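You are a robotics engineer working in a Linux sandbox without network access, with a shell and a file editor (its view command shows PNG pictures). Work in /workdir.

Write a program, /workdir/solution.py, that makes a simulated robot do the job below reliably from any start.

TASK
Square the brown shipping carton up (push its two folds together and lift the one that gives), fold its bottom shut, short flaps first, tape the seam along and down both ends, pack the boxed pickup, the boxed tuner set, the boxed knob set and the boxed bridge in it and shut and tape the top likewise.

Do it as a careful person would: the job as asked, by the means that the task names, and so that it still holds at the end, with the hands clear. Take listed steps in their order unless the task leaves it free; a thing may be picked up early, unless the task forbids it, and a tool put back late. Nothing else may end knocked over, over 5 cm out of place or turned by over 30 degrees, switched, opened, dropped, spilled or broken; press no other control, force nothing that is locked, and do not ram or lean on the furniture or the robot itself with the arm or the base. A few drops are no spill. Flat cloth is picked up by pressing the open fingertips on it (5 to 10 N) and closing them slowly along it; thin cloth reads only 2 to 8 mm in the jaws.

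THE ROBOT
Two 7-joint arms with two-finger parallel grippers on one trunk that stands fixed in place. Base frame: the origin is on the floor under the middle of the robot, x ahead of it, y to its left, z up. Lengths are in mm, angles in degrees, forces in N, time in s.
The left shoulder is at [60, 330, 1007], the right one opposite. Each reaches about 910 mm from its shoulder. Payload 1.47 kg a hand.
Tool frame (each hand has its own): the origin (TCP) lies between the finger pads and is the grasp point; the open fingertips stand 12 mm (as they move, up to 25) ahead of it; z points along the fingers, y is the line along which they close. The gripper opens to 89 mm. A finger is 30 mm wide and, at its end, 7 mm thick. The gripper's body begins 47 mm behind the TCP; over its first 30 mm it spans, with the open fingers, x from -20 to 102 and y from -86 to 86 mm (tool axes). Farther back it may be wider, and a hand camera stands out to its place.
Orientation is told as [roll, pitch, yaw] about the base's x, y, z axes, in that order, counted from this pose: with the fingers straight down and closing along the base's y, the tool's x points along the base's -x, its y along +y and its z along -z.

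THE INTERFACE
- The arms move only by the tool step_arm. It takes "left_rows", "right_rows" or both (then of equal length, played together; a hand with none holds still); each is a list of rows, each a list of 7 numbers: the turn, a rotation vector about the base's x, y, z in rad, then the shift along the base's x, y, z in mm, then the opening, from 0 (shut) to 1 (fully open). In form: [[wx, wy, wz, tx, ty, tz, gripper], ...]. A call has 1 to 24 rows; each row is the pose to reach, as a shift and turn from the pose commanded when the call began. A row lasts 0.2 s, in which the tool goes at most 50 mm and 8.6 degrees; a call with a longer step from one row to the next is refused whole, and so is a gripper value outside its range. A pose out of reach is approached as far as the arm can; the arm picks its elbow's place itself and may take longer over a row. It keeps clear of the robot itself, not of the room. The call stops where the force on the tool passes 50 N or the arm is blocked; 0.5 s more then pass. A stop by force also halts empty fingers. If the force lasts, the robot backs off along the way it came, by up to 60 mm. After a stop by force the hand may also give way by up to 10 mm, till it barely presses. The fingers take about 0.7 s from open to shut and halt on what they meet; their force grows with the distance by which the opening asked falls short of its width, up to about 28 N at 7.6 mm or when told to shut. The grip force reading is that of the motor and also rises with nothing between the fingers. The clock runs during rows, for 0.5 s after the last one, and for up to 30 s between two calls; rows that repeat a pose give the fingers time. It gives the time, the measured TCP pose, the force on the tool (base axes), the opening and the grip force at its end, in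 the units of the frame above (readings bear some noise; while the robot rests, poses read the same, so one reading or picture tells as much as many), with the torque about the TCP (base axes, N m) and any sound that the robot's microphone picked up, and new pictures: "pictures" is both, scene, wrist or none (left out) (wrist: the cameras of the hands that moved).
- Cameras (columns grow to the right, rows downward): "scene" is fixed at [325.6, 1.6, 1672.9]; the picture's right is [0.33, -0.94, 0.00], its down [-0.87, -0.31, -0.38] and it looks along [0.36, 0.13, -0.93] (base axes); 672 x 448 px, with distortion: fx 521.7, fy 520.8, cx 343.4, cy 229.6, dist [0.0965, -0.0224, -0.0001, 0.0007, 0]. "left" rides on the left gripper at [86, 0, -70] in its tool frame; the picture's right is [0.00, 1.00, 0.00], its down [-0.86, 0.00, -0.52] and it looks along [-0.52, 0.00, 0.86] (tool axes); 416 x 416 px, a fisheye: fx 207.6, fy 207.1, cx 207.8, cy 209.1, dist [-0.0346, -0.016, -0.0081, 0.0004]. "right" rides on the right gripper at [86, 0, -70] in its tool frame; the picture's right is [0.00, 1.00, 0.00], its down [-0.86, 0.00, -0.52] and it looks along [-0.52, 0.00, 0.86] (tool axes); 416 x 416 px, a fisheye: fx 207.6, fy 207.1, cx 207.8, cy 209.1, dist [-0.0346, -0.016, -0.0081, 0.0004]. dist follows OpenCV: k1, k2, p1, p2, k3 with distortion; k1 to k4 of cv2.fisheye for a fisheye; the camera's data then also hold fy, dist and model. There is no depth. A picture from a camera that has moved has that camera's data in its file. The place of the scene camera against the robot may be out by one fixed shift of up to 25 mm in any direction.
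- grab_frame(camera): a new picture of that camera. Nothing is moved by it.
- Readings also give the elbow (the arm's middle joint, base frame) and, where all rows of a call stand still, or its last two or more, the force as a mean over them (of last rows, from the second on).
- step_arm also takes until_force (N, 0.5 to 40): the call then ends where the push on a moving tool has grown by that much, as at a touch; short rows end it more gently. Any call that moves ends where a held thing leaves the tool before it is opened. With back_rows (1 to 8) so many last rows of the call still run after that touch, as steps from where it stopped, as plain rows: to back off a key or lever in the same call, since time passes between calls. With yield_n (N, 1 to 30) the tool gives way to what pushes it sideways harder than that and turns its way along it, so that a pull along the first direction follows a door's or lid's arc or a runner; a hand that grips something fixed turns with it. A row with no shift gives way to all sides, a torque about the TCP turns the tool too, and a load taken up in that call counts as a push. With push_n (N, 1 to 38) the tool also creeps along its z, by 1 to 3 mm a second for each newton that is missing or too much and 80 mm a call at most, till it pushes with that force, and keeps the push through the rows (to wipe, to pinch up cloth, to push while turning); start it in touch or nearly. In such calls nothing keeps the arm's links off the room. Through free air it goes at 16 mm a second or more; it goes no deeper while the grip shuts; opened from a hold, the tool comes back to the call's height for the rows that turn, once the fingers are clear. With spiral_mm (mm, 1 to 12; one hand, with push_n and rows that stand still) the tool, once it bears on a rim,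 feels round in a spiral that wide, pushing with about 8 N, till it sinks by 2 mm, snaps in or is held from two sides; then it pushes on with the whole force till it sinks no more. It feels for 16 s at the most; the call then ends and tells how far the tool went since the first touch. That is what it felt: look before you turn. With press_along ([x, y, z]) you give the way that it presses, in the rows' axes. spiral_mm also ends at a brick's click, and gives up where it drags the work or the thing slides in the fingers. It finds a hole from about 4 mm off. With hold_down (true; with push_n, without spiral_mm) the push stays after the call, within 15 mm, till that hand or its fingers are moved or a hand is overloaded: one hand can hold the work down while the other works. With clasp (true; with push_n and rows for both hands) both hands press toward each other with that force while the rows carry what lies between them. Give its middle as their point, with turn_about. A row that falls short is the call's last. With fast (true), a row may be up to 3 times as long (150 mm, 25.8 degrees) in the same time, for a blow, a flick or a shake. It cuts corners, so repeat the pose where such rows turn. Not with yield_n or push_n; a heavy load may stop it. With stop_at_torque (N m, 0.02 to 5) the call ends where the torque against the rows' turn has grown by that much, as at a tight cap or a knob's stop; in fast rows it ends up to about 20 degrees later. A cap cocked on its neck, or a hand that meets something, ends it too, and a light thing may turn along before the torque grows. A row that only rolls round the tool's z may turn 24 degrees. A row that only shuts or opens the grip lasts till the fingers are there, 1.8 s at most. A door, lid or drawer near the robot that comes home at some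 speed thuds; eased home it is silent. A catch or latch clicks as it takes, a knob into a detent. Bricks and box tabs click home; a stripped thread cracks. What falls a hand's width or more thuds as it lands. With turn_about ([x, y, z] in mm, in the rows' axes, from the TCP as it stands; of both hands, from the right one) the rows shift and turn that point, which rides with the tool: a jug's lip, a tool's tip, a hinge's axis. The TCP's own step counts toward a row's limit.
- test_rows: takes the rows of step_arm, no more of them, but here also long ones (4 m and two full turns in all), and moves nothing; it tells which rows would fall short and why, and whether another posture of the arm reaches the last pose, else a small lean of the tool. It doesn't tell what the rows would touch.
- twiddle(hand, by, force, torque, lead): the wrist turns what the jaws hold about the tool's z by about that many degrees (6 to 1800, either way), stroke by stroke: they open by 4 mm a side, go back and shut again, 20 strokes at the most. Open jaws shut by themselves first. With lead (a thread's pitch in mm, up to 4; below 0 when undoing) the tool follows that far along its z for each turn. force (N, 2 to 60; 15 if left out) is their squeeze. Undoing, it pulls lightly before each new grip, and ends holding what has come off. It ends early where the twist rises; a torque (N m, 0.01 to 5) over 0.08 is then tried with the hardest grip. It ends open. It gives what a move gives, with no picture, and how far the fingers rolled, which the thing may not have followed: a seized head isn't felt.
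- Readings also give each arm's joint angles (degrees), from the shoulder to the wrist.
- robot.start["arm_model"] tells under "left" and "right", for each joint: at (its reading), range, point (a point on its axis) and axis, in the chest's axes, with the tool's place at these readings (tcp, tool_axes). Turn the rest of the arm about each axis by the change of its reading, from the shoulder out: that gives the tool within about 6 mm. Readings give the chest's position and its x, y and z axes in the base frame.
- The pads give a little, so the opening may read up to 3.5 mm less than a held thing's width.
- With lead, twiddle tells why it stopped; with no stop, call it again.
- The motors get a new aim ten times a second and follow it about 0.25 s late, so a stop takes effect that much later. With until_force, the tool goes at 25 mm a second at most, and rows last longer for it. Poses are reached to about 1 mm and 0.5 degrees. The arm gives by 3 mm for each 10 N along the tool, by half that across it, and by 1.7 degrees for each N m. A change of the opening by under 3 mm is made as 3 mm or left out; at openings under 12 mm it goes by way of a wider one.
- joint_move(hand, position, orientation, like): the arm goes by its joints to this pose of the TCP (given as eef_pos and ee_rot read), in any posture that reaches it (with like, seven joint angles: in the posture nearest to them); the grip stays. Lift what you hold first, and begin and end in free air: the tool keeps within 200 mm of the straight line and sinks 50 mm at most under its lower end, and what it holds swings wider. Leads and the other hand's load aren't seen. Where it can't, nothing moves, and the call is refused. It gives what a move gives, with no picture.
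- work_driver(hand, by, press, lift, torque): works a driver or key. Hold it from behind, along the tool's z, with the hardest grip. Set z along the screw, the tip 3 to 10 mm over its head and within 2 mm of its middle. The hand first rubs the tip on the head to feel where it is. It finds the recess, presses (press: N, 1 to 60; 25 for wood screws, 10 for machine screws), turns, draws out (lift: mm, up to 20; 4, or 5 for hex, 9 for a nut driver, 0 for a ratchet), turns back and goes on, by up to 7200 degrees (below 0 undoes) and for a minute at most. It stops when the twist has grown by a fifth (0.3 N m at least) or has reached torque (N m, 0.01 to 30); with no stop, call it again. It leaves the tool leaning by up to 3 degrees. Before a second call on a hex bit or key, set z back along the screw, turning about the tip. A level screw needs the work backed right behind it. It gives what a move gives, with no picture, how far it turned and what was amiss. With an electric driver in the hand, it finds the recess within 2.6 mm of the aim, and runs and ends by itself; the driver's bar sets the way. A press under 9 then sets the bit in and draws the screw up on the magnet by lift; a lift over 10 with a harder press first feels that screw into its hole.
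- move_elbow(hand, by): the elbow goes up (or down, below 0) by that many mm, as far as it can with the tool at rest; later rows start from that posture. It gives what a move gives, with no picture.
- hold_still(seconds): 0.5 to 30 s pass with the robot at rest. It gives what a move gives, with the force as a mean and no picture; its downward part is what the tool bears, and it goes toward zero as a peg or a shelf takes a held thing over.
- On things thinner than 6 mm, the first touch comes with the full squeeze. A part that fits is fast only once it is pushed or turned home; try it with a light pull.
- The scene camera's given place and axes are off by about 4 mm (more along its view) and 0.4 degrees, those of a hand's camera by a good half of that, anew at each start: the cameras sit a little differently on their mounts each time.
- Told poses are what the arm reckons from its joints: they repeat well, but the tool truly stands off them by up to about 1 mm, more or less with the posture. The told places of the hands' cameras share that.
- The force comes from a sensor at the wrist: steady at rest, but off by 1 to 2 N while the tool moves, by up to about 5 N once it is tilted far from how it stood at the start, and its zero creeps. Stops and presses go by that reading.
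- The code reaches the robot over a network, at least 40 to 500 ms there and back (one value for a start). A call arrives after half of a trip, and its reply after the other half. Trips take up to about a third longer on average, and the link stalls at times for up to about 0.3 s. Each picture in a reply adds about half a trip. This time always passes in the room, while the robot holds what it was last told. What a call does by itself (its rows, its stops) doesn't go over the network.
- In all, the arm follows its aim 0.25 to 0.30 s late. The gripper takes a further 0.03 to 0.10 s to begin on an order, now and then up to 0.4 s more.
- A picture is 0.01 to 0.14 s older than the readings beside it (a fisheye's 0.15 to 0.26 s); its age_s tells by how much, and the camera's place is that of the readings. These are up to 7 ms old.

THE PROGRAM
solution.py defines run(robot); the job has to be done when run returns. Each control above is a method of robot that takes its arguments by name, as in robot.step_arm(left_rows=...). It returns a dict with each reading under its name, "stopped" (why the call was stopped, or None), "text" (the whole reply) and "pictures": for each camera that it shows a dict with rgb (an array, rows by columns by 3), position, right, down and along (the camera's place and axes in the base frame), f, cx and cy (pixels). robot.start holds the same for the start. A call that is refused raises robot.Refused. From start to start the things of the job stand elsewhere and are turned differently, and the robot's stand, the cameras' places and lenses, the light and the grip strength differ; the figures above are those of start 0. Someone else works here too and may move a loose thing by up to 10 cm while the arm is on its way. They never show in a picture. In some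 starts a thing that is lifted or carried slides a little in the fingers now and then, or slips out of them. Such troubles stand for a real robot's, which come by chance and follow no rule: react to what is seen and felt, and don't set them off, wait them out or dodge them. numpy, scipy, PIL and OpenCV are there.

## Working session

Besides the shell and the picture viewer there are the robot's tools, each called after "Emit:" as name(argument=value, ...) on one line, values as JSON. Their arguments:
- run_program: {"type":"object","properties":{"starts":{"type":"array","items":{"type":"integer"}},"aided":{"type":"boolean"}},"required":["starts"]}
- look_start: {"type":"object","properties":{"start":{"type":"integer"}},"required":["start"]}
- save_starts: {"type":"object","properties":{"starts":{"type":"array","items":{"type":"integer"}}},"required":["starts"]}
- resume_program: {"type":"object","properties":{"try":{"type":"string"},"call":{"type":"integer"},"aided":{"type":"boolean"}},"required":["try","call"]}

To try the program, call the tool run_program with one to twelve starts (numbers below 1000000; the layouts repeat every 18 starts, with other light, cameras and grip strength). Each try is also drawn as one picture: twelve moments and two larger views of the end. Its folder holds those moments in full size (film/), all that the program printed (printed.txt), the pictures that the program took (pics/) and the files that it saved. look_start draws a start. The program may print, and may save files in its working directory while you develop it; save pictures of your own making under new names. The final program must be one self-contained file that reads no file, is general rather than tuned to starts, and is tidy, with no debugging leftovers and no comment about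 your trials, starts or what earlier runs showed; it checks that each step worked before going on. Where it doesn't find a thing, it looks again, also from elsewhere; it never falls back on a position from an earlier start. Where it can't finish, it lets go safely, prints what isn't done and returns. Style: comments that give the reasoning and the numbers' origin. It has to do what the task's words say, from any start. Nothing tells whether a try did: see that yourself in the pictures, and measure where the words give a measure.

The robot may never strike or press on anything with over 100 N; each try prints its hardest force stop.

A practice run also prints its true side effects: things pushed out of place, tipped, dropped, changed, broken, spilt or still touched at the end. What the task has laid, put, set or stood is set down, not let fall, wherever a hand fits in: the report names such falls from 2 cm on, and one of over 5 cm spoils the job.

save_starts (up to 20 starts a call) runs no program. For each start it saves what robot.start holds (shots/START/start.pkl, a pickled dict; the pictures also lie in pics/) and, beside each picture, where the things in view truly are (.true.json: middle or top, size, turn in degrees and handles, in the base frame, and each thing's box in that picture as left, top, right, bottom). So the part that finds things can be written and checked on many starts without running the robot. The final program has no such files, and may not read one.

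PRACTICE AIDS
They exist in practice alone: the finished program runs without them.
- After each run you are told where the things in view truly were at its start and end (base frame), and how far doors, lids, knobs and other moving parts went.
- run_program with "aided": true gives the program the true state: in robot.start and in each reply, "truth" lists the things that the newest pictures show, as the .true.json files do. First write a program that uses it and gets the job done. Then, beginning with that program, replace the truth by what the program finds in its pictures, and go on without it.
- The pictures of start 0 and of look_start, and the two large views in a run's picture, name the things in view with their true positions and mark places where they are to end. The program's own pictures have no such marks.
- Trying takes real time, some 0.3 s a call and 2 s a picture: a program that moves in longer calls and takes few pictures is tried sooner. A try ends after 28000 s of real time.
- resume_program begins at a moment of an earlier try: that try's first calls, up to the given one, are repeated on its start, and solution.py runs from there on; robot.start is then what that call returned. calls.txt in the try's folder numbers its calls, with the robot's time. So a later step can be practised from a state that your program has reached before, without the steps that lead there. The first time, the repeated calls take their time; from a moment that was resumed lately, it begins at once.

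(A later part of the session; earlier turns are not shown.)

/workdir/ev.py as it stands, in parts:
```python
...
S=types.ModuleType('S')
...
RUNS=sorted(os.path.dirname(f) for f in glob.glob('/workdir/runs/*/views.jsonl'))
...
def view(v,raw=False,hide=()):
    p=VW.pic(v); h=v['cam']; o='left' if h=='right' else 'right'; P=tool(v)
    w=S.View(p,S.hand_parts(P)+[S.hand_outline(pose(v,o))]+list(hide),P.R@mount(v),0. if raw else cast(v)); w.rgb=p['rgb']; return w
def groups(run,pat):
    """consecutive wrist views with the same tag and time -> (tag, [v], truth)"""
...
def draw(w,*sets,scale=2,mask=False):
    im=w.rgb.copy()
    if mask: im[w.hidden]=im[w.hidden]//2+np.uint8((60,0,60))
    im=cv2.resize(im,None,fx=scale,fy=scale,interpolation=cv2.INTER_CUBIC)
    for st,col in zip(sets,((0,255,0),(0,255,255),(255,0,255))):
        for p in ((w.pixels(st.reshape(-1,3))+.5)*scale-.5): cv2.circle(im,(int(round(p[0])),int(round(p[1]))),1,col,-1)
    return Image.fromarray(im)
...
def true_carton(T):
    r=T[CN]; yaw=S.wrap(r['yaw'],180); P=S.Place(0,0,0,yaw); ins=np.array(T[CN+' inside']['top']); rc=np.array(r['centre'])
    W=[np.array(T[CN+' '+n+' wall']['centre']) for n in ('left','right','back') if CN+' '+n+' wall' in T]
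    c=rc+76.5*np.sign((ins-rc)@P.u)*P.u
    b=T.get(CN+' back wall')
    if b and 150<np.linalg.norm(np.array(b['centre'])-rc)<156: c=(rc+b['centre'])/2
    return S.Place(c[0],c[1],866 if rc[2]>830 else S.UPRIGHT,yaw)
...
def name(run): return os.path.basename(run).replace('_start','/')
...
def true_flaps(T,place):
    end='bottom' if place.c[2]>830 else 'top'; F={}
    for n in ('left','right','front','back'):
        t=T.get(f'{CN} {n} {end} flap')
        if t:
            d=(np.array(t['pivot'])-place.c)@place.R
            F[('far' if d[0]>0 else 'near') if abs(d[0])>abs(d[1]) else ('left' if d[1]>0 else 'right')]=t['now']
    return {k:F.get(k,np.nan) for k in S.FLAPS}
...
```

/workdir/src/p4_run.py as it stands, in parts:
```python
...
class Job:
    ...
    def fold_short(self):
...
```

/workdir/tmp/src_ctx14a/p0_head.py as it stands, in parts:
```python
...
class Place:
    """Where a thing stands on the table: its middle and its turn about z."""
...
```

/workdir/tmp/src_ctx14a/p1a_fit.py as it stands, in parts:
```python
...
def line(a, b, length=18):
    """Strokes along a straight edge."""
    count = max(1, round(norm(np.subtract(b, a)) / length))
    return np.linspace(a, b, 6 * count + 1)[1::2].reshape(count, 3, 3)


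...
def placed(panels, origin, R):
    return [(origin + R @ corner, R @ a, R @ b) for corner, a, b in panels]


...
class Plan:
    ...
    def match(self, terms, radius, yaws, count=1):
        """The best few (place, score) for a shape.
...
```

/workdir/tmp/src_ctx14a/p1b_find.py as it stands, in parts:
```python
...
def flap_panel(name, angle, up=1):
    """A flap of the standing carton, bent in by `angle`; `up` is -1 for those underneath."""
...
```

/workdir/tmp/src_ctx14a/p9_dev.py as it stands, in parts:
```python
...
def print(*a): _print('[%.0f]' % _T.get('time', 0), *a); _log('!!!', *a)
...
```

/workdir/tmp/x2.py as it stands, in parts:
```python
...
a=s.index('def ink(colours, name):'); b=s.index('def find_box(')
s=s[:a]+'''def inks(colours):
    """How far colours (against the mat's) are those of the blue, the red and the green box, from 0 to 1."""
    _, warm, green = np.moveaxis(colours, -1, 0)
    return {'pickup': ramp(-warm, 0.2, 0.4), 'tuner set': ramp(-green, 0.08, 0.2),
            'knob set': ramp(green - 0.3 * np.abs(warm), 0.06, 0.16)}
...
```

Emit:
run_program(starts=[306,330,334,335], aided=true)

```text
start 306: the program ran to its end; ended at 627 s after 357 calls; force stops 0; side effects: none; picture: runs/062_start306/film.png
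truly, at the start (base frame, mm): boxed pickup middle [758.0, 323.0, 758.0], turned 79.0 degrees; brown shipping carton inside top [570.0, 120.0, 818.0], turned -90.0 degrees; boxed tuner set middle [822.0, 186.0, 757.0], turned -99.0 degrees; boxed knob set middle [638.0, 279.0, 755.0], turned 81.0 degrees; boxed bridge middle [824.0, -74.0, 754.0], turned 12.0 degrees; brown shipping carton back bottom flap middle [526.0, -30.0, 751.0], turned to 0.0 degrees (shut 90.0, open 0.0); brown shipping carton back wall middle [615.0, -30.0, 751.0], turned to 178.0 degrees (shut 90.0, open 0.0); red tape gun middle [614.0, -232.0, 769.0], turned 0.0 degrees; brown shipping carton left bottom flap middle [530.0, 150.0, 748.0], turned to 0.0 degrees (shut 90.0, open 0.0); brown shipping carton front bottom flap middle [526.0, 120.0, 742.0], turned to 0.0 degrees (shut 90.0, open 0.0); brown shipping carton back top flap middle [704.0, -30.0, 751.0], turned to 0.0 degrees (shut 90.0, open 0.0); brown shipping carton left wall middle [615.0, 150.0, 748.0], turned to 2.0 degrees (shut 90.0, open 0.0)
truly, at the end (base frame, mm): brown shipping carton middle [563.0, 136.0, 792.0], turned -7.0 degrees; brown shipping carton right top flap middle [624.0, 50.0, 839.0], turned to 89.9 degrees (shut 90.0, open 0.0); brown shipping carton back top flap middle [554.0, 21.0, 843.0], turned to 90.0 degrees (shut 90.0, open 0.0); brown shipping carton right wall middle [663.0, 47.0, 792.0], turned to 88.0 degrees (shut 90.0, open 0.0); brown shipping carton left top flap middle [488.0, 69.0, 839.0], turned to 89.9 degrees (shut 90.0, open 0.0); brown shipping carton left wall middle [450.0, 72.0, 792.0], turned to 88.0 degrees (shut 90.0, open 0.0); brown shipping carton back wall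 middle [550.0, -17.0, 792.0], turned to 92.0 degrees (shut 90.0, open 0.0); brown shipping carton front top flap middle [559.0, 98.0, 843.0], turned to 90.2 degrees (shut 90.0, open 0.0); red tape gun middle [613.0, -230.0, 769.0], turned 0.0 degrees; carton leaflet middle [1004.0, 30.0, 873.0], turned -90.0 degrees
truly, parts that move: brown shipping carton back bottom flap turns from 90 (shut) to 0 (open) degrees: 0 at the start, -0.3 to 90.3 on the way, 90 at the end; brown shipping carton back wall turns from 90 (shut) to 0 (open) degrees: 178 at the start, 45 to 178 on the way, 92 at the end; brown shipping carton left bottom flap turns from 90 (shut) to 0 (open) degrees: 0 at the start, 0 to 123.3 on the way, 89.7 at the end; brown shipping carton front bottom flap turns from 90 (shut) to 0 (open) degrees: 0 at the start, -0.1 to 90.3 on the way, 90 at the end; brown shipping carton back top flap turns from 90 (shut) to 0 (open) degrees: 0 at the start, -0.9 to 90 on the way, 90 at the end; brown shipping carton left wall turns from 90 (shut) to 0 (open) degrees: 2 at the start, 2 to 135 on the way, 88 at the end; brown shipping carton left top flap turns from 90 (shut) to 0 (open) degrees: 0 at the start, 0 to 110.3 on the way, 89.9 at the end; brown shipping carton front top flap turns from 90 (shut) to 0 (open) degrees: 0 at the start, -0.3 to 90.2 on the way, 90.2 at the end

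start 330: the program ran to its end; ended at 668 s after 377 calls; force stops 0; side effects: none; picture: runs/062_start330/film.png
truly, at the start (base frame, mm): boxed pickup middle [739.0, 90.0, 758.0], turned -115.0 degrees; brown shipping carton inside top [494.0, -46.0, 818.0], turned -94.0 degrees; boxed tuner set middle [725.0, -37.0, 757.0], turned 146.0 degrees; boxed knob set middle [533.0, 135.0, 755.0], turned 20.0 degrees; boxed bridge middle [752.0, -172.0, 754.0], turned 93.0 degrees; brown shipping carton back bottom flap middle [439.0, -192.0, 751.0], turned to 0.0 degrees (shut 90.0, open 0.0); brown shipping carton back wall middle [527.0, -199.0, 751.0], turned to 178.0 degrees (shut 90.0, open 0.0); brown shipping carton front bottom flap middle [450.0, -43.0, 742.0], turned to 0.0 degrees (shut 90.0, open 0.0); brown shipping carton left bottom flap middle [456.0, -13.0, 748.0], turned to 0.0 degrees (shut 90.0, open 0.0); brown shipping carton left wall middle [541.0, -19.0, 748.0], turned to 2.0 degrees (shut 90.0, open 0.0); brown shipping carton back top flap middle [616.0, -206.0, 751.0], turned to 0.0 degrees (shut 90.0, open 0.0); red tape gun middle [518.0, -377.0, 769.0], turned 5.0 degrees; brown shipping carton front top flap middle [627.0, -56.0, 742.0], turned to 0.0 degrees (shut 90.0, open 0.0); brown shipping carton left top flap middle [626.0, -26.0, 748.0], turned to 0.0 degrees (shut 90.0, open 0.0); wound copper coil middle [605.0, 350.0, 746.0], turned -90.0 degrees; flat ceramic magnet middle [655.0, 350.0, 743.0], turned -90.0 degrees
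truly, at the end (base frame, mm): brown shipping carton middle [493.0, 57.0, 792.0], turned -12.0 degrees; brown shipping carton right top flap middle [547.0, -35.0, 839.0], turned to 89.7 degrees (shut 90.0, open 0.0); brown shipping carton back top flap middle [475.0, -57.0, 843.0], turned to 90.0 degrees (shut 90.0, open 0.0); brown shipping carton right wall middle [584.0, -42.0, 792.0], turned to 87.4 degrees (shut 90.0, open 0.0); brown shipping carton left top flap middle [413.0, -3.0, 839.0], turned to 89.7 degrees (shut 90.0, open 0.0); brown shipping carton left wall middle [375.0, 4.0, 792.0], turned to 87.4 degrees (shut 90.0, open 0.0); brown shipping carton front top flap middle [485.0, 19.0, 843.0], turned to 90.0 degrees (shut 90.0, open 0.0); brown shipping carton back wall middle [466.0, -95.0, 792.0], turned to 92.6 degrees (shut 90.0, open 0.0); red tape gun middle [518.0, -377.0, 769.0], turned 6.0 degrees; carton leaflet middle [935.0, -130.0, 873.0], turned -85.0 degrees
truly, parts that move: brown shipping carton back bottom flap turns from 90 (shut) to 0 (open) degrees: 0 at the start, -0.8 to 90.3 on the way, 90 at the end; brown shipping carton back wall turns from 90 (shut) to 0 (open) degrees: 178 at the start, 45 to 178 on the way, 92.6 at the end; brown shipping carton front bottom flap turns from 90 (shut) to 0 (open) degrees: 0 at the start, -0.8 to 90.3 on the way, 90 at the end; brown shipping carton left bottom flap turns from 90 (shut) to 0 (open) degrees: 0 at the start, 0 to 123.4 on the way, 89.7 at the end; brown shipping carton left wall turns from 90 (shut) to 0 (open) degrees: 2 at the start, 2 to 135 on the way, 87.4 at the end; brown shipping carton back top flap turns from 90 (shut) to 0 (open) degrees: 0 at the start, -1.3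 to 90 on the way, 90 at the end; brown shipping carton front top flap turns from 90 (shut) to 0 (open) degrees: 0 at the start, -1.5 to 90 on the way, 90 at the end; brown shipping carton left top flap turns from 90 (shut) to 0 (open) degrees: 0 at the start, 0 to 110.3 on the way, 89.7 at the end
[304] Trying to pack the pickup: the pickup left the left hand.

start 334: the program ran to its end; ended at 837 s after 422 calls; force stops 0; side effects: none; picture: runs/062_start334/film.png
truly, at the start (base frame, mm): boxed pickup middle [724.0, 174.0, 758.0], turned 34.0 degrees; brown shipping carton inside top [442.0, -9.0, 818.0], turned -81.0 degrees; boxed tuner set middle [726.0, 24.0, 757.0], turned 28.0 degrees; boxed knob set middle [686.0, -97.0, 755.0], turned -83.0 degrees; boxed bridge middle [721.0, -213.0, 754.0], turned -50.0 degrees; brown shipping carton back bottom flap middle [421.0, -164.0, 751.0], turned to 0.0 degrees (shut 90.0, open 0.0); brown shipping carton back wall middle [509.0, -151.0, 751.0], turned to 178.0 degrees (shut 90.0, open 0.0); brown shipping carton front bottom flap middle [398.0, -16.0, 742.0], turned to 0.0 degrees (shut 90.0, open 0.0); brown shipping carton back top flap middle [597.0, -137.0, 751.0], turned to 0.0 degrees (shut 90.0, open 0.0); brown shipping carton left bottom flap middle [397.0, 14.0, 748.0], turned to 0.0 degrees (shut 90.0, open 0.0); brown shipping carton left wall middle [481.0, 27.0, 748.0], turned to 2.0 degrees (shut 90.0, open 0.0); brown shipping carton front top flap middle [573.0, 11.0, 742.0], turned to 0.0 degrees (shut 90.0, open 0.0); brown shipping carton left top flap middle [565.0, 40.0, 748.0], turned to 0.0 degrees (shut 90.0, open 0.0); red tape gun middle [565.0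, -370.0, 769.0], turned 6.0 degrees; wound copper coil middle [605.0, 350.0, 746.0], turned -90.0 degrees; flat ceramic magnet middle [655.0, 350.0, 743.0], turned -90.0 degrees
truly, at the end (base frame, mm): brown shipping carton middle [456.0, 152.0, 792.0], turned -5.0 degrees; boxed pickup middle [394.0, 72.0, 765.0], turned 3.0 degrees; boxed tuner set middle [489.0, 71.0, 764.0], turned 3.0 degrees; boxed knob set middle [477.0, 71.0, 796.0], turned -177.0 degrees; boxed bridge middle [392.0, 78.0, 797.0], turned 173.0 degrees; brown shipping carton back top flap middle [447.0, -2.0, 881.0], turned to -0.9 degrees (shut 90.0, open 0.0); brown shipping carton front top flap middle [456.0, 152.0, 881.0], turned to 0.1 degrees (shut 90.0, open 0.0); brown shipping carton left top flap middle [379.0, 82.0, 856.0], turned to 64.6 degrees (shut 90.0, open 0.0); brown shipping carton back wall middle [447.0, -2.0, 792.0], turned to 91.6 degrees (shut 90.0, open 0.0); brown shipping carton right top flap middle [596.0, 64.0, 845.0], turned to -81.9 degrees (shut 90.0, open 0.0); brown shipping carton right wall middle [558.0, 66.0, 792.0], turned to 88.4 degrees (shut 90.0, open 0.0); brown shipping carton left wall middle [345.0, 84.0, 792.0], turned to 88.4 degrees (shut 90.0, open 0.0); brown shipping carton back bottom flap middle [450.0, 36.0, 742.0], turned to 90.0 degrees (shut 90.0, open 0.0); brown shipping carton front bottom flap middle [453.0, 114.0, 742.0], turned to 90.0 degrees (shut 90.0, open 0.0); brown shipping carton right bottom flap middle [520.0, 68.0, 745.0], turned to 89.7 degrees (shut 90.0, open 0.0); brown shipping carton left bottom flap middle [383.0, 82.0, 745.0], turned to 89.7 degrees (shut 90.0, open 0.0)
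truly, parts that move: brown shipping carton back bottom flap turns from 90 (shut) to 0 (open) degrees: 0 at the start, -0.6 to 90.3 on the way, 90 at the end; brown shipping carton back wall turns from 90 (shut) to 0 (open) degrees: 178 at the start, 45 to 178 on the way, 91.6 at the end; brown shipping carton front bottom flap turns from 90 (shut) to 0 (open) degrees: 0 at the start, -0.9 to 90.3 on the way, 90 at the end; brown shipping carton back top flap turns from 90 (shut) to 0 (open) degrees: 0 at the start, -0.9 to 2.9 on the way, -0.9 at the end; brown shipping carton left bottom flap turns from 90 (shut) to 0 (open) degrees: 0 at the start, 0 to 122 on the way, 89.7 at the end; brown shipping carton left wall turns from 90 (shut) to 0 (open) degrees: 2 at the start, 2 to 135 on the way, 88.4 at the end; brown shipping carton front top flap turns from 90 (shut) to 0 (open) degrees: 0 at the start, 0 to 5.2 on the way, 0.1 at the end; brown shipping carton left top flap turns from 90 (shut) to 0 (open) degrees: 0 at the start, 0 to 109 on the way, 64.6 at the end
[836] Stopped: eight tries to fold the short top flaps failed. Not done: fold the short top flaps; fold the long top flaps; tape the top; put the gun back.

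start 335: the program ran to its end; ended at 712 s after 385 calls; force stops 0; side effects: none; picture: runs/062_start335/film.png
truly, at the start (base frame, mm): boxed pickup middle [640.0, 157.0, 758.0], turned 39.0 degrees; brown shipping carton inside top [508.0, -37.0, 818.0], turned -83.0 degrees; boxed tuner set middle [772.0, 50.0, 757.0], turned 0.0 degrees; boxed knob set middle [758.0, -42.0, 755.0], turned 152.0 degrees; boxed bridge middle [770.0, -293.0, 754.0], turned 107.0 degrees; brown shipping carton back bottom flap middle [484.0, -191.0, 751.0], turned to 0.0 degrees (shut 90.0, open 0.0); brown shipping carton back wall middle [572.0, -180.0, 751.0], turned to 178.0 degrees (shut 90.0, open 0.0); brown shipping carton front bottom flap middle [464.0, -43.0, 742.0], turned to 0.0 degrees (shut 90.0, open 0.0); brown shipping carton left bottom flap middle [464.0, -12.0, 748.0], turned to 0.0 degrees (shut 90.0, open 0.0); brown shipping carton left wall middle [548.0, -1.0, 748.0], turned to 2.0 degrees (shut 90.0, open 0.0); red tape gun middle [556.0, -345.0, 769.0], turned -8.0 degrees; brown shipping carton back top flap middle [660.0, -168.0, 751.0], turned to 0.0 degrees (shut 90.0, open 0.0); brown shipping carton left top flap middle [632.0, 10.0, 748.0], turned to 0.0 degrees (shut 90.0, open 0.0); brown shipping carton front top flap middle [640.0, -20.0, 742.0], turned to 0.0 degrees (shut 90.0, open 0.0); wound copper coil middle [655.0, 350.0, 746.0], turned -90.0 degrees; flat ceramic magnet middle [705.0, 350.0, 743.0], turned -90.0 degrees
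truly, at the end (base frame, mm): brown shipping carton middle [521.0, 53.0, 792.0], turned -13.0 degrees; brown shipping carton right top flap middle [572.0, -38.0, 839.0], turned to 89.8 degrees (shut 90.0, open 0.0); brown shipping carton back top flap middle [499.0, -60.0, 843.0], turned to 89.9 degrees (shut 90.0, open 0.0); brown shipping carton right wall middle [609.0, -46.0, 792.0], turned to 88.4 degrees (shut 90.0, open 0.0); brown shipping carton left top flap middle [439.0, -6.0, 839.0], turned to 89.8 degrees (shut 90.0, open 0.0); brown shipping carton left wall middle [401.0, 2.0, 792.0], turned to 88.4 degrees (shut 90.0, open 0.0); brown shipping carton front top flap middle [512.0, 16.0, 843.0], turned to 90.1 degrees (shut 90.0, open 0.0); brown shipping carton back wall middle [490.0, -97.0, 792.0], turned to 91.6 degrees (shut 90.0, open 0.0); red tape gun middle [557.0, -345.0, 769.0], turned -7.0 degrees; carton leaflet middle [967.0, -101.0, 873.0], turned -82.0 degrees
truly, parts that move: brown shipping carton back bottom flap turns from 90 (shut) to 0 (open) degrees: 0 at the start, -1.3 to 90 on the way, 90 at the end; brown shipping carton back wall turns from 90 (shut) to 0 (open) degrees: 178 at the start, 45 to 178 on the way, 91.6 at the end; brown shipping carton front bottom flap turns from 90 (shut) to 0 (open) degrees: 0 at the start, -1.2 to 90.1 on the way, 90 at the end; brown shipping carton left bottom flap turns from 90 (shut) to 0 (open) degrees: 0 at the start, 0 to 122.2 on the way, 89.7 at the end; brown shipping carton left wall turns from 90 (shut) to 0 (open) degrees: 2 at the start, 2 to 135 on the way, 88.4 at the end; brown shipping carton back top flap turns from 90 (shut) to 0 (open) degrees: 0 at the start, -0.6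 to 89.9 on the way, 89.9 at the end; brown shipping carton left top flap turns from 90 (shut) to 0 (open) degrees: 0 at the start, 0 to 110.2 on the way, 89.8 at the end; brown shipping carton front top flap turns from 90 (shut) to 0 (open) degrees: 0 at the start, -0.1 to 90.1 on the way, 90.1 at the end
```

```bash
cd /workdir && cat mv.sh; sed -n '/pack the pickup/,$p' runs/062_start334/dev.txt | cut -c1-230 | head -75
```

```text
#!/bin/bash
# mv.sh run t0 t1 [q]
awk -v a=$2 -v b=$3 '$1>=a && $1<=b' /workdir/runs/$1/moves.txt | if [ -z "$4" ]; then sed -E 's/ q [-0-9 ]+/ /g'; else cat; fi | cut -c1-${5:-190}
== pack the pickup 298.5
306 _ach.pack.fetch.approach.spot box pickup (724, 174) turned 33 [0.8, 0.8, 0.55] err +0.5 +0.3 -0.8 t0.3
309 _ach.pack.fetch.approach.spot box pickup (724, 174) turned 33 [0.79, 0.79, 0.53] err +0.3 -0.3 -0.8 t0.3
318 _ach.pack.stow.see carton  ((480, 47) turned -5, [0, 0]) [0.43] err +3.1 -2.3 +2.1 z792 tilt90 backB=90 frontB=90 frontT=2 leftB=90 leftW=88 rightB=90 t0.6
338 _ach.packed.see carton  ((479, 47) turned -6, [0, 0]) [0.42] err +4.1 -1.0 +0.8 z792 tilt90 backB=90 frontB=90 leftB=90 leftW=88 rightB=90 t0.7
   packed pickup [0.82, 0.64] ('-1.0 +1.4 +0.4', 765.0, 0)
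== pack the tuner set 338.3
344 _ach.pack.fetch.approach.spot box tuner set (726, 23) turned 28 [0.81, 0.81, 0.58] err -0.4 -0.7 -0.3 t0.3
347 _ach.pack.fetch.approach.spot box tuner set (726, 23) turned 27 [0.7, 0.69, 0.53] err -0.4 -0.7 -0.6 t0.3
356 _ach.pack.fetch.spot box tuner set (724, 53) turned 32 [0.81, 0.56, 0.53] err +1.0 -1.9 -0.5 t0.4
360 _ach.pack.fetch.approach.spot box tuner set (723, 53) turned 32 [0.79, 0.78, 0.57] err +0.0 -1.2 +0.3 t0.3
362 _ach.pack.fetch.approach.spot box tuner set (723, 53) turned 32 [0.71, 0.71, 0.5] err -0.1 -1.5 -0.2 t0.3
373 _ach.pack.fetch.spot box tuner set (731, 82) turned 31 [0.81, 0.56, 0.52] err +0.4 -0.7 +0.1 t0.4
381 _ach.pack.fetch.approach.spot box tuner set (728, 80) turned 32 [0.8, 0.79, 0.43] err -2.5 -0.5 +0.8 t0.3
384 _ach.pack.fetch.approach.spot box tuner set (728, 81) turned 32 [0.74, 0.74, 0.52] err -1.9 -0.2 +0.8 t0.3
393 _ach.pack.stow.see carton  ((476, 47) turned -6, [0, 0]) [0.4] err +1.6 -1.3 +0.9 z792 tilt90 backB=90 frontB=90 leftB=90 leftW=88 rightB=90 t0.5
413 _ach.packed.see carton  ((479, 46) turned -6, [0, 0]) [0.42] err +1.4 -2.1 +0.8 z792 tilt90 backB=90 frontB=90 leftB=90 leftW=88 rightB=90 t0.7
   packed tuner set [0.8, 0.63] ('-0.9 -0.9 -0.6', 764.0, 0)
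== pack the knob set 413.3
428 _ach.pack.fetch.approach.spot box knob set (687, -96) turned -84 [0.77, 0.77, 0.56] err -1.0 +0.8 -0.5 t0.2
430 _ach.pack.fetch.approach.spot box knob set (686, -98) turned -83 [0.75, 0.75, 0.56] err +0.6 +0.2 -0.1 t0.2
447 _ach.pack.stow.see carton  ((478, 47) turned -6, [0, 0]) [0.44] err +0.4 -0.8 +0.8 z792 tilt90 backB=90 frontB=90 leftB=90 leftW=88 rightB=90 t0.5
464 _ach.packed.see carton  ((478, 47) turned -6, [0, 0]) [0.43] err +0.2 -0.9 +0.9 z792 tilt90 backB=90 frontB=90 leftB=90 leftW=88 rightB=90 t0.8
   packed knob set [0.69, 0.62] ('+0.7 -0.1 -1.1', 796.0, 0)
== pack the bridge 464.5
470 _ach.pack.fetch.approach.spot box bridge (721, -210) turned -51 [0.76, 0.76, 0.48] err -2.0 +1.8 -1.0 t0.3
472 _ach.pack.fetch.approach.spot box bridge (720, -210) turned -50 [0.76, 0.76, 0.5] err -2.9 +1.1 -0.1 t0.3
484 _ach.pack.stow.see carton  ((479, 48) turned -5, [0, 0]) [0.42] err +1.6 +0.2 +1.5 z792 tilt90 backB=90 frontB=90 leftB=90 leftW=88 rightB=90 t0.5
501 _ach.packed.see carton  ((479, 49) turned -6, [0, 0]) [0.42] err +2.2 +1.8 +1.3 z792 tilt90 backB=90 frontB=90 leftB=90 leftW=88 rightB=90 t0.7
   packed bridge [0.79, 0.6] ('-0.7 -1.7 -0.7', 797.0, 0)
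== fold the short top flaps 501.3
508 _ach.fold_short.look.see carton  ((479, 48) turned -6, [0, 0]) [0.4, 0.35] err +2.0 +1.0 +1.4 z792 tilt90 backB=90 frontB=90 leftB=90 leftW=88 rightB=90 t1.2
508 _ach.fold_short.bends flap_angle far 86   t0.0
508 _ach.fold_short.bends flap_angle near 2   t0.0
544 _ach.creased.look.see carton  ((453, 51) turned -5, [60, 0]) [0.34, 0.33, 0.31] err -0.2 -0.2 -0.0 z792 tilt90 backB=90 frontB=90 leftB=90 leftT=55 leftW=88 rightB=90 rightT=-28 t2.3
544 _ach.creased.bends flap_angle far 22   t0.0
544 _ach.creased.bends flap_angle near 56   t0.0
548 _ach.fold_short.look.see carton  ((453, 51) turned -5, [60, 0]) [0.34, 0.34] err -0.5 +0.0 +0.2 z792 tilt90 backB=90 frontB=90 leftB=90 leftT=55 leftW=88 rightB=90 rightT=-28 t1.2
548 _ach.fold_short.bends flap_angle far 74   t0.0
548 _ach.fold_short.bends flap_angle near 56   t0.0
584 _ach.creased.look.see carton  ((446, 51) turned -5, [60, 0]) [0.37, 0.35, 0.25] err +0.3 -0.6 +0.4 z792 tilt90 backB=90 frontB=90 leftB=90 leftT=60 leftW=88 rightB=90 rightT=-77 t1.9
584 _ach.creased.bends flap_angle far 26   t0.0
584 _ach.creased.bends flap_angle near 60   t0.0
588 _ach.fold_short.shift.look.see carton  ((446, 52) turned -5, [0, 0]) [0.35] err +0.8 -0.1 +0.4 z792 tilt90 backB=90 frontB=90 leftB=90 leftT=60 leftW=88 rightB=90 rightT=-77 t0.7
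600 _ach.fold_short.shift.look.see carton  ((500, 69) turned -6, [0, 0]) [0.36] err +1.5 -0.6 +0.0 z792 tilt90 backB=90 frontB=90 leftB=90 leftT=59 leftW=88 rightB=90 rightT=-77 t0.7
602 _ach.fold_short.look.see carton  ((500, 69) turned -6, [60, 0]) [0.39, 0.36] err +1.0 -0.8 +0.2 z792 tilt90 backB=90 frontB=90 leftB=90 leftT=59 leftW=88 rightB=90 rightT=-77 t1.2
602 _ach.fold_short.bends flap_angle far 28   t0.0
602 _ach.fold_short.bends flap_angle near 60   t0.0
638 _ach.creased.look.see carton  ((492, 70) turned -6, [60, 0]) [0.37, 0.35, 0.25] err +0.8 -0.5 +0.3 z792 tilt90 backB=90 frontB=90 leftB=90 leftT=62 leftW=88 rightB=90 rightT=-79 t1.9
638 _ach.creased.bends flap_angle far 28   t0.0
638 _ach.creased.bends flap_angle near 62   t0.0
641 _ach.fold_short.look.see carton  ((492, 70) turned -6, [60, 0]) [0.38, 0.35] err +1.3 -0.5 +0.4 z792 tilt90 backB=90 frontB=90 leftB=90 leftT=62 leftW=88 rightB=90 rightT=-79 t1.2
641 _ach.fold_short.bends flap_angle far 30   t0.0
641 _ach.fold_short.bends flap_angle near 60   t0.0
678 _ach.creased.look.see carton  ((484, 71) turned -5, [60, 0]) [0.37, 0.36, 0.25] err +2.3 -0.4 +0.6 z792 tilt90 backB=90 frontB=90 leftB=90 leftT=63 leftW=88 rightB=90 rightT=-81 t1.9
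678 _ach.creased.bends flap_angle far 28   t0.0
678 _ach.creased.bends flap_angle near 62   t0.0
682 _ach.fold_short.look.see carton  ((484, 72) turned -5, [60, 0]) [0.38, 0.36] err +2.1 -0.1 +0.6 z792 tilt90 backB=90 frontB=90 leftB=90 leftT=63 leftW=88 rightB=90 rightT=-81 t1.2
682 _ach.fold_short.bends flap_angle far 30   t0.0
682 _ach.fold_short.bends flap_angle near 62   t0.0
718 _ach.creased.look.see carton  ((476, 72) turned -5, [60, 0]) [0.36, 0.36, 0.25] err +1.9 -0.4 +0.9 z792 tilt90 backB=90 frontB=90 leftB=90 leftT=64 leftW=88 rightB=90 rightT=-82 t1.9
718 _ach.creased.bends flap_angle far 28   t0.0
718 _ach.creased.bends flap_angle near 62   t0.0
722 _ach.fold_short.look.see carton  ((476, 72) turned -5, [60, 0]) [0.37, 0.36] err +1.9 -0.4 +0.7 z792 tilt90 backB=90 frontB=90 leftB=90 leftT=64 leftW=88 rightB=90 rightT=-82 t1.1
722 _ach.fold_short.bends flap_angle far 30   t0.0
722 _ach.fold_short.bends flap_angle near 62   t0.0
757 _ach.creased.look.see carton  ((468, 74) turned -5, [60, 0]) [0.35, 0.35, 0.25] err +1.2 -0.6 +0.0 z792 tilt90 backB=90 frontB=90 leftB=90 leftT=64 leftW=88 rightB=90 rightT=-82 t1.9
757 _ach.creased.bends flap_angle far 28   t0.0
757 _ach.creased.bends flap_angle near 62   t0.0
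760 _ach.fold_short.look.see carton  ((468, 73) turned -5, [60, 0]) [0.36, 0.36] err +0.5 -1.4 -0.1 z792 tilt90 backB=90 frontB=90 leftB=90 leftT=64 leftW=88 rightB=90 rightT=-82 t1.2
760 _ach.fold_short.bends flap_angle far 28   t0.0
760 _ach.fold_short.bends flap_angle near 64   t0.0
798 _ach.creased.look.see carton  ((459, 74) turned -5, [0, 0]) [0.34, 0.34, 0.25] err +0.7 -0.6 +0.4 z792 tilt90 backB=90 frontB=90 leftB=90 leftT=64 leftW=88 rightB=90 rightT=-82 t1.8
798 _ach.creased.bends flap_angle far 6   t0.0
798 _ach.creased.bends flap_angle near 64   t0.0
```

View /workdir/runs/062_start334/film.png

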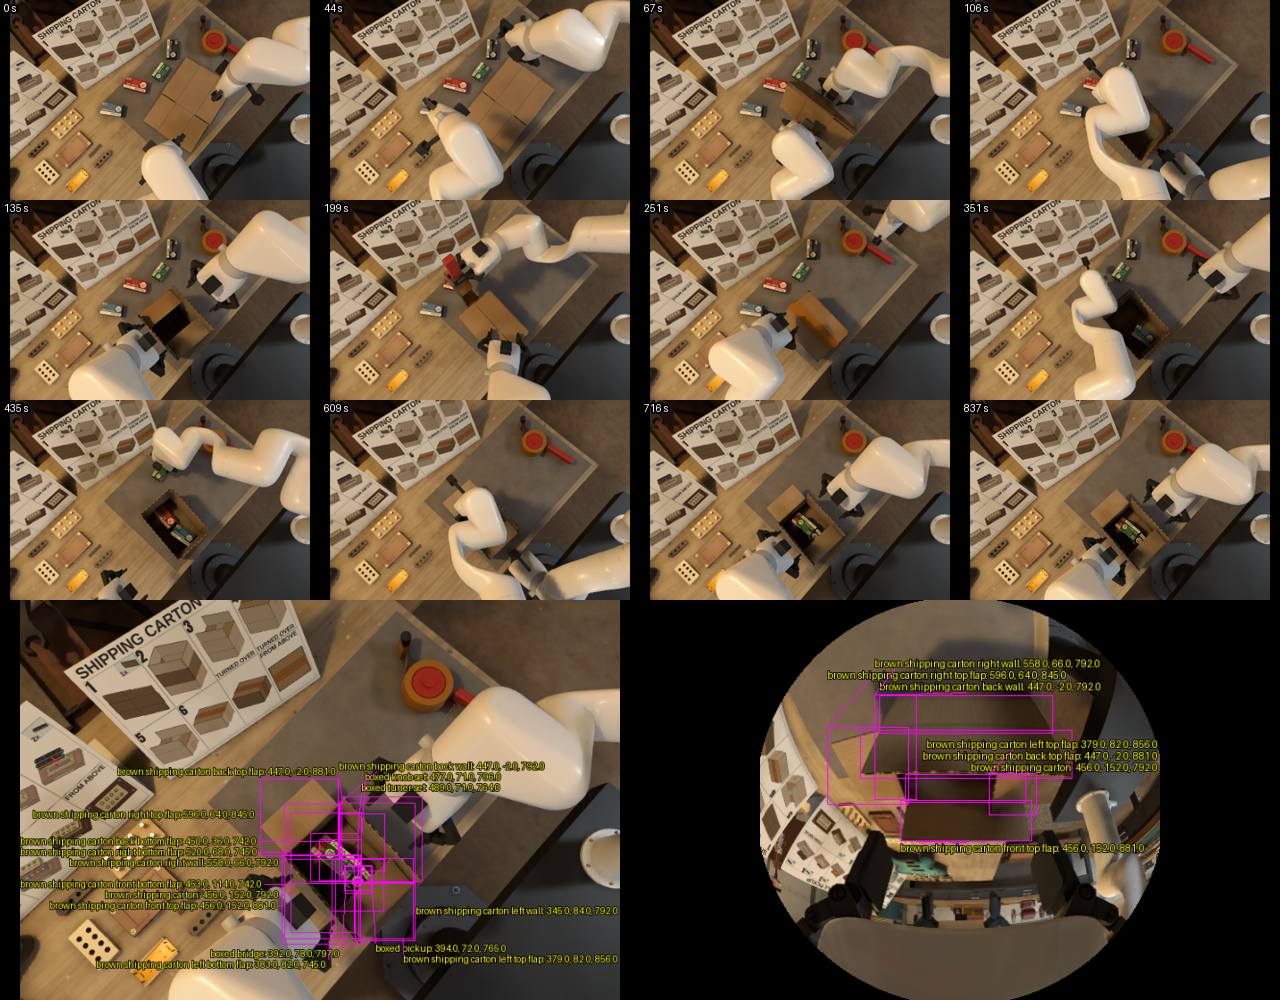

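```bash
cd /workdir && cat > tmp/t82.py <<'EOF'
"""logged flap angles against the truth"""
from ev import *
import collections
rows=[]
for run in [r for r in RUNS if int(r.split('/')[-1][:3])>=44]:
    if not os.path.exists(run+'/dev.txt'): continue
    G={round(g[1][0]['now']['time']):g for g in groups(run,r'.*look')}
    for l in open(run+'/dev.txt'):
        m=re.match(r'(\d+) (\S+) flap_angle (\w+) (-?\d+)',l)
        if not m: continue
        t=int(m[1]); k=min(G,key=lambda x:abs(x-t))
        if abs(k-t)>1: continue
        T=G[k][2]
        try: P=true_carton(T); tr=true_flaps(T,P)[m[3]]
        except Exception as e: continue
        rows.append((name(run),t,m[2],m[3],int(m[4]),tr,P.c[2]>830))
print(len(rows))
for tag in ('fold_short','fold_long','creased'):
    R=[r for r in rows if tag in r[2] and np.isfinite(r[5])]
    e=np.array([r[4]-r[5] for r in R]); print(tag,len(R),'err pct',np.percentile(np.abs(e),[50,90,99]).round(1),'true range',np.percentile([r[5] for r in R],[0,1,5,50,95,99,100]).round(0))
    print('   ',[r for r in R if abs(r[4]-r[5])>9 and r[0]!='062/334' or r[0]=='062/334' and r[1]<545 and abs(r[4]-r[5])>9])
R=[r for r in rows if 'fold_' in r[2] and np.isfinite(r[5]) and abs(r[5])>4 and r[0]!='062/334']; print(R)
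EOF
./py tmp/t82.py; ./py - <<'EOF'
import sys; sys.path.insert(0,'tmp')
from ev import *
run='/workdir/runs/062_start334'
g=[g for g in groups(run,r'.*fold_short.look') if abs(g[1][0]['now']['time']-508)<2][0]
P=S.Place(479,48,S.UPRIGHT,-6); ws=[view(v) for v in g[1]]
def st(a):
    c,al,up=S.placed([S.flap_panel('far',a)],P.c,P.R)[0]
    return np.vstack([S.line(c+up,c+up+al,12),S.line(c+.3*up,c+up,10),S.line(c+al+.3*up,c+al+up,10)])
W=Image.new('RGB',(1664,832))
for i,w in enumerate(ws): W.paste(draw(w,st(0),st(86)),(832*i,0))
W.save('tmp/a.png')
EOF
```

```text
Traceback (most recent call last):
  File "/workdir/tmp/t82.py", line 7, in <module>
    G={round(g[1][0]['now']['time']):g for g in groups(run,r'.*look')}
                                                ~~~~~~^^^^^^^^^^^^^^^
  File "/workdir/ev.py", line 41, in groups
    for v in views(run):
             ~~~~~^^^^^
  File "/workdir/ev.py", line 13, in views
    if run not in _c: _c[run]=VW.views(run)
                              ~~~~~~~~^^^^^
  File "/workdir/views.py", line 8, in views
    assert v['cam'] in p,(v['cam'],p)
           ^^^^^^^^^^^^^
AssertionError: ('left', '/workdir/runs/047_start0/pics/007_right.png')
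```

View /workdir/tmp/a.png

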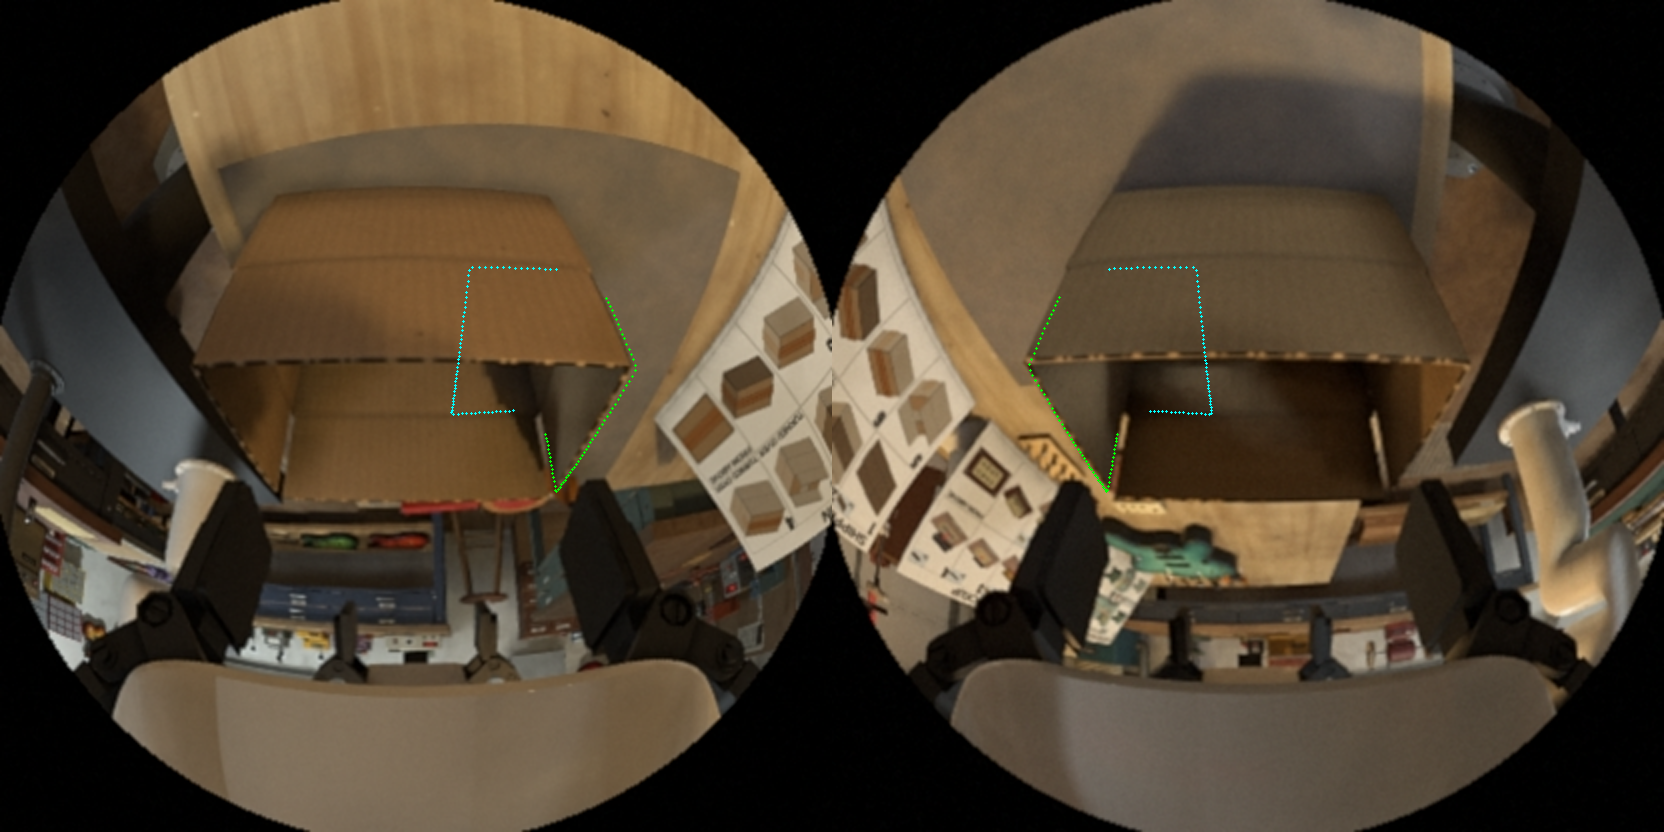

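```bash
cd /workdir && sed -i "s/    G={round(g\[1\]\[0\]\['now'\]\['time'\]):g for g in groups(run,r'.\*look')}/    try: G={round(g[1][0]['now']['time']):g for g in groups(run,r'.*look')}\n    except Exception: continue\n    if not G: continue/" tmp/t82.py && ./py tmp/t82.py
```

```text
864
fold_short 224 err pct [  2.    6.  109.3] true range [-82. -81.   0.   0.   1.  64.  64.]
    [('046/2', 96, '_ach.fold_short.bends', 'near', -10, 0.0, np.True_), ('046/2', 500, '_ach.fold_short.bends', 'near', -14, 0.0, np.False_), ('046/9', 421, '_ach.fold_short.bends', 'near', -10, 0.0, np.False_), ('059/128', 90, '_ach.fold_short.bends', 'near', -10, 0.0, np.True_), ('062/334', 508, '_ach.fold_short.bends', 'far', 86, 0.4, np.False_)]
fold_long 208 err pct [1.  2.7 3.7] true range [-2. -2. -2. -1. -0.  0.  1.]
    []
creased 432 err pct [ 0.8  2.2 98.4] true range [-82. -80.  43.  54.  66.  67.  68.]
    [('062/334', 544, '_ach.creased.bends', 'far', 22, -27.9, np.False_)]
[]
```

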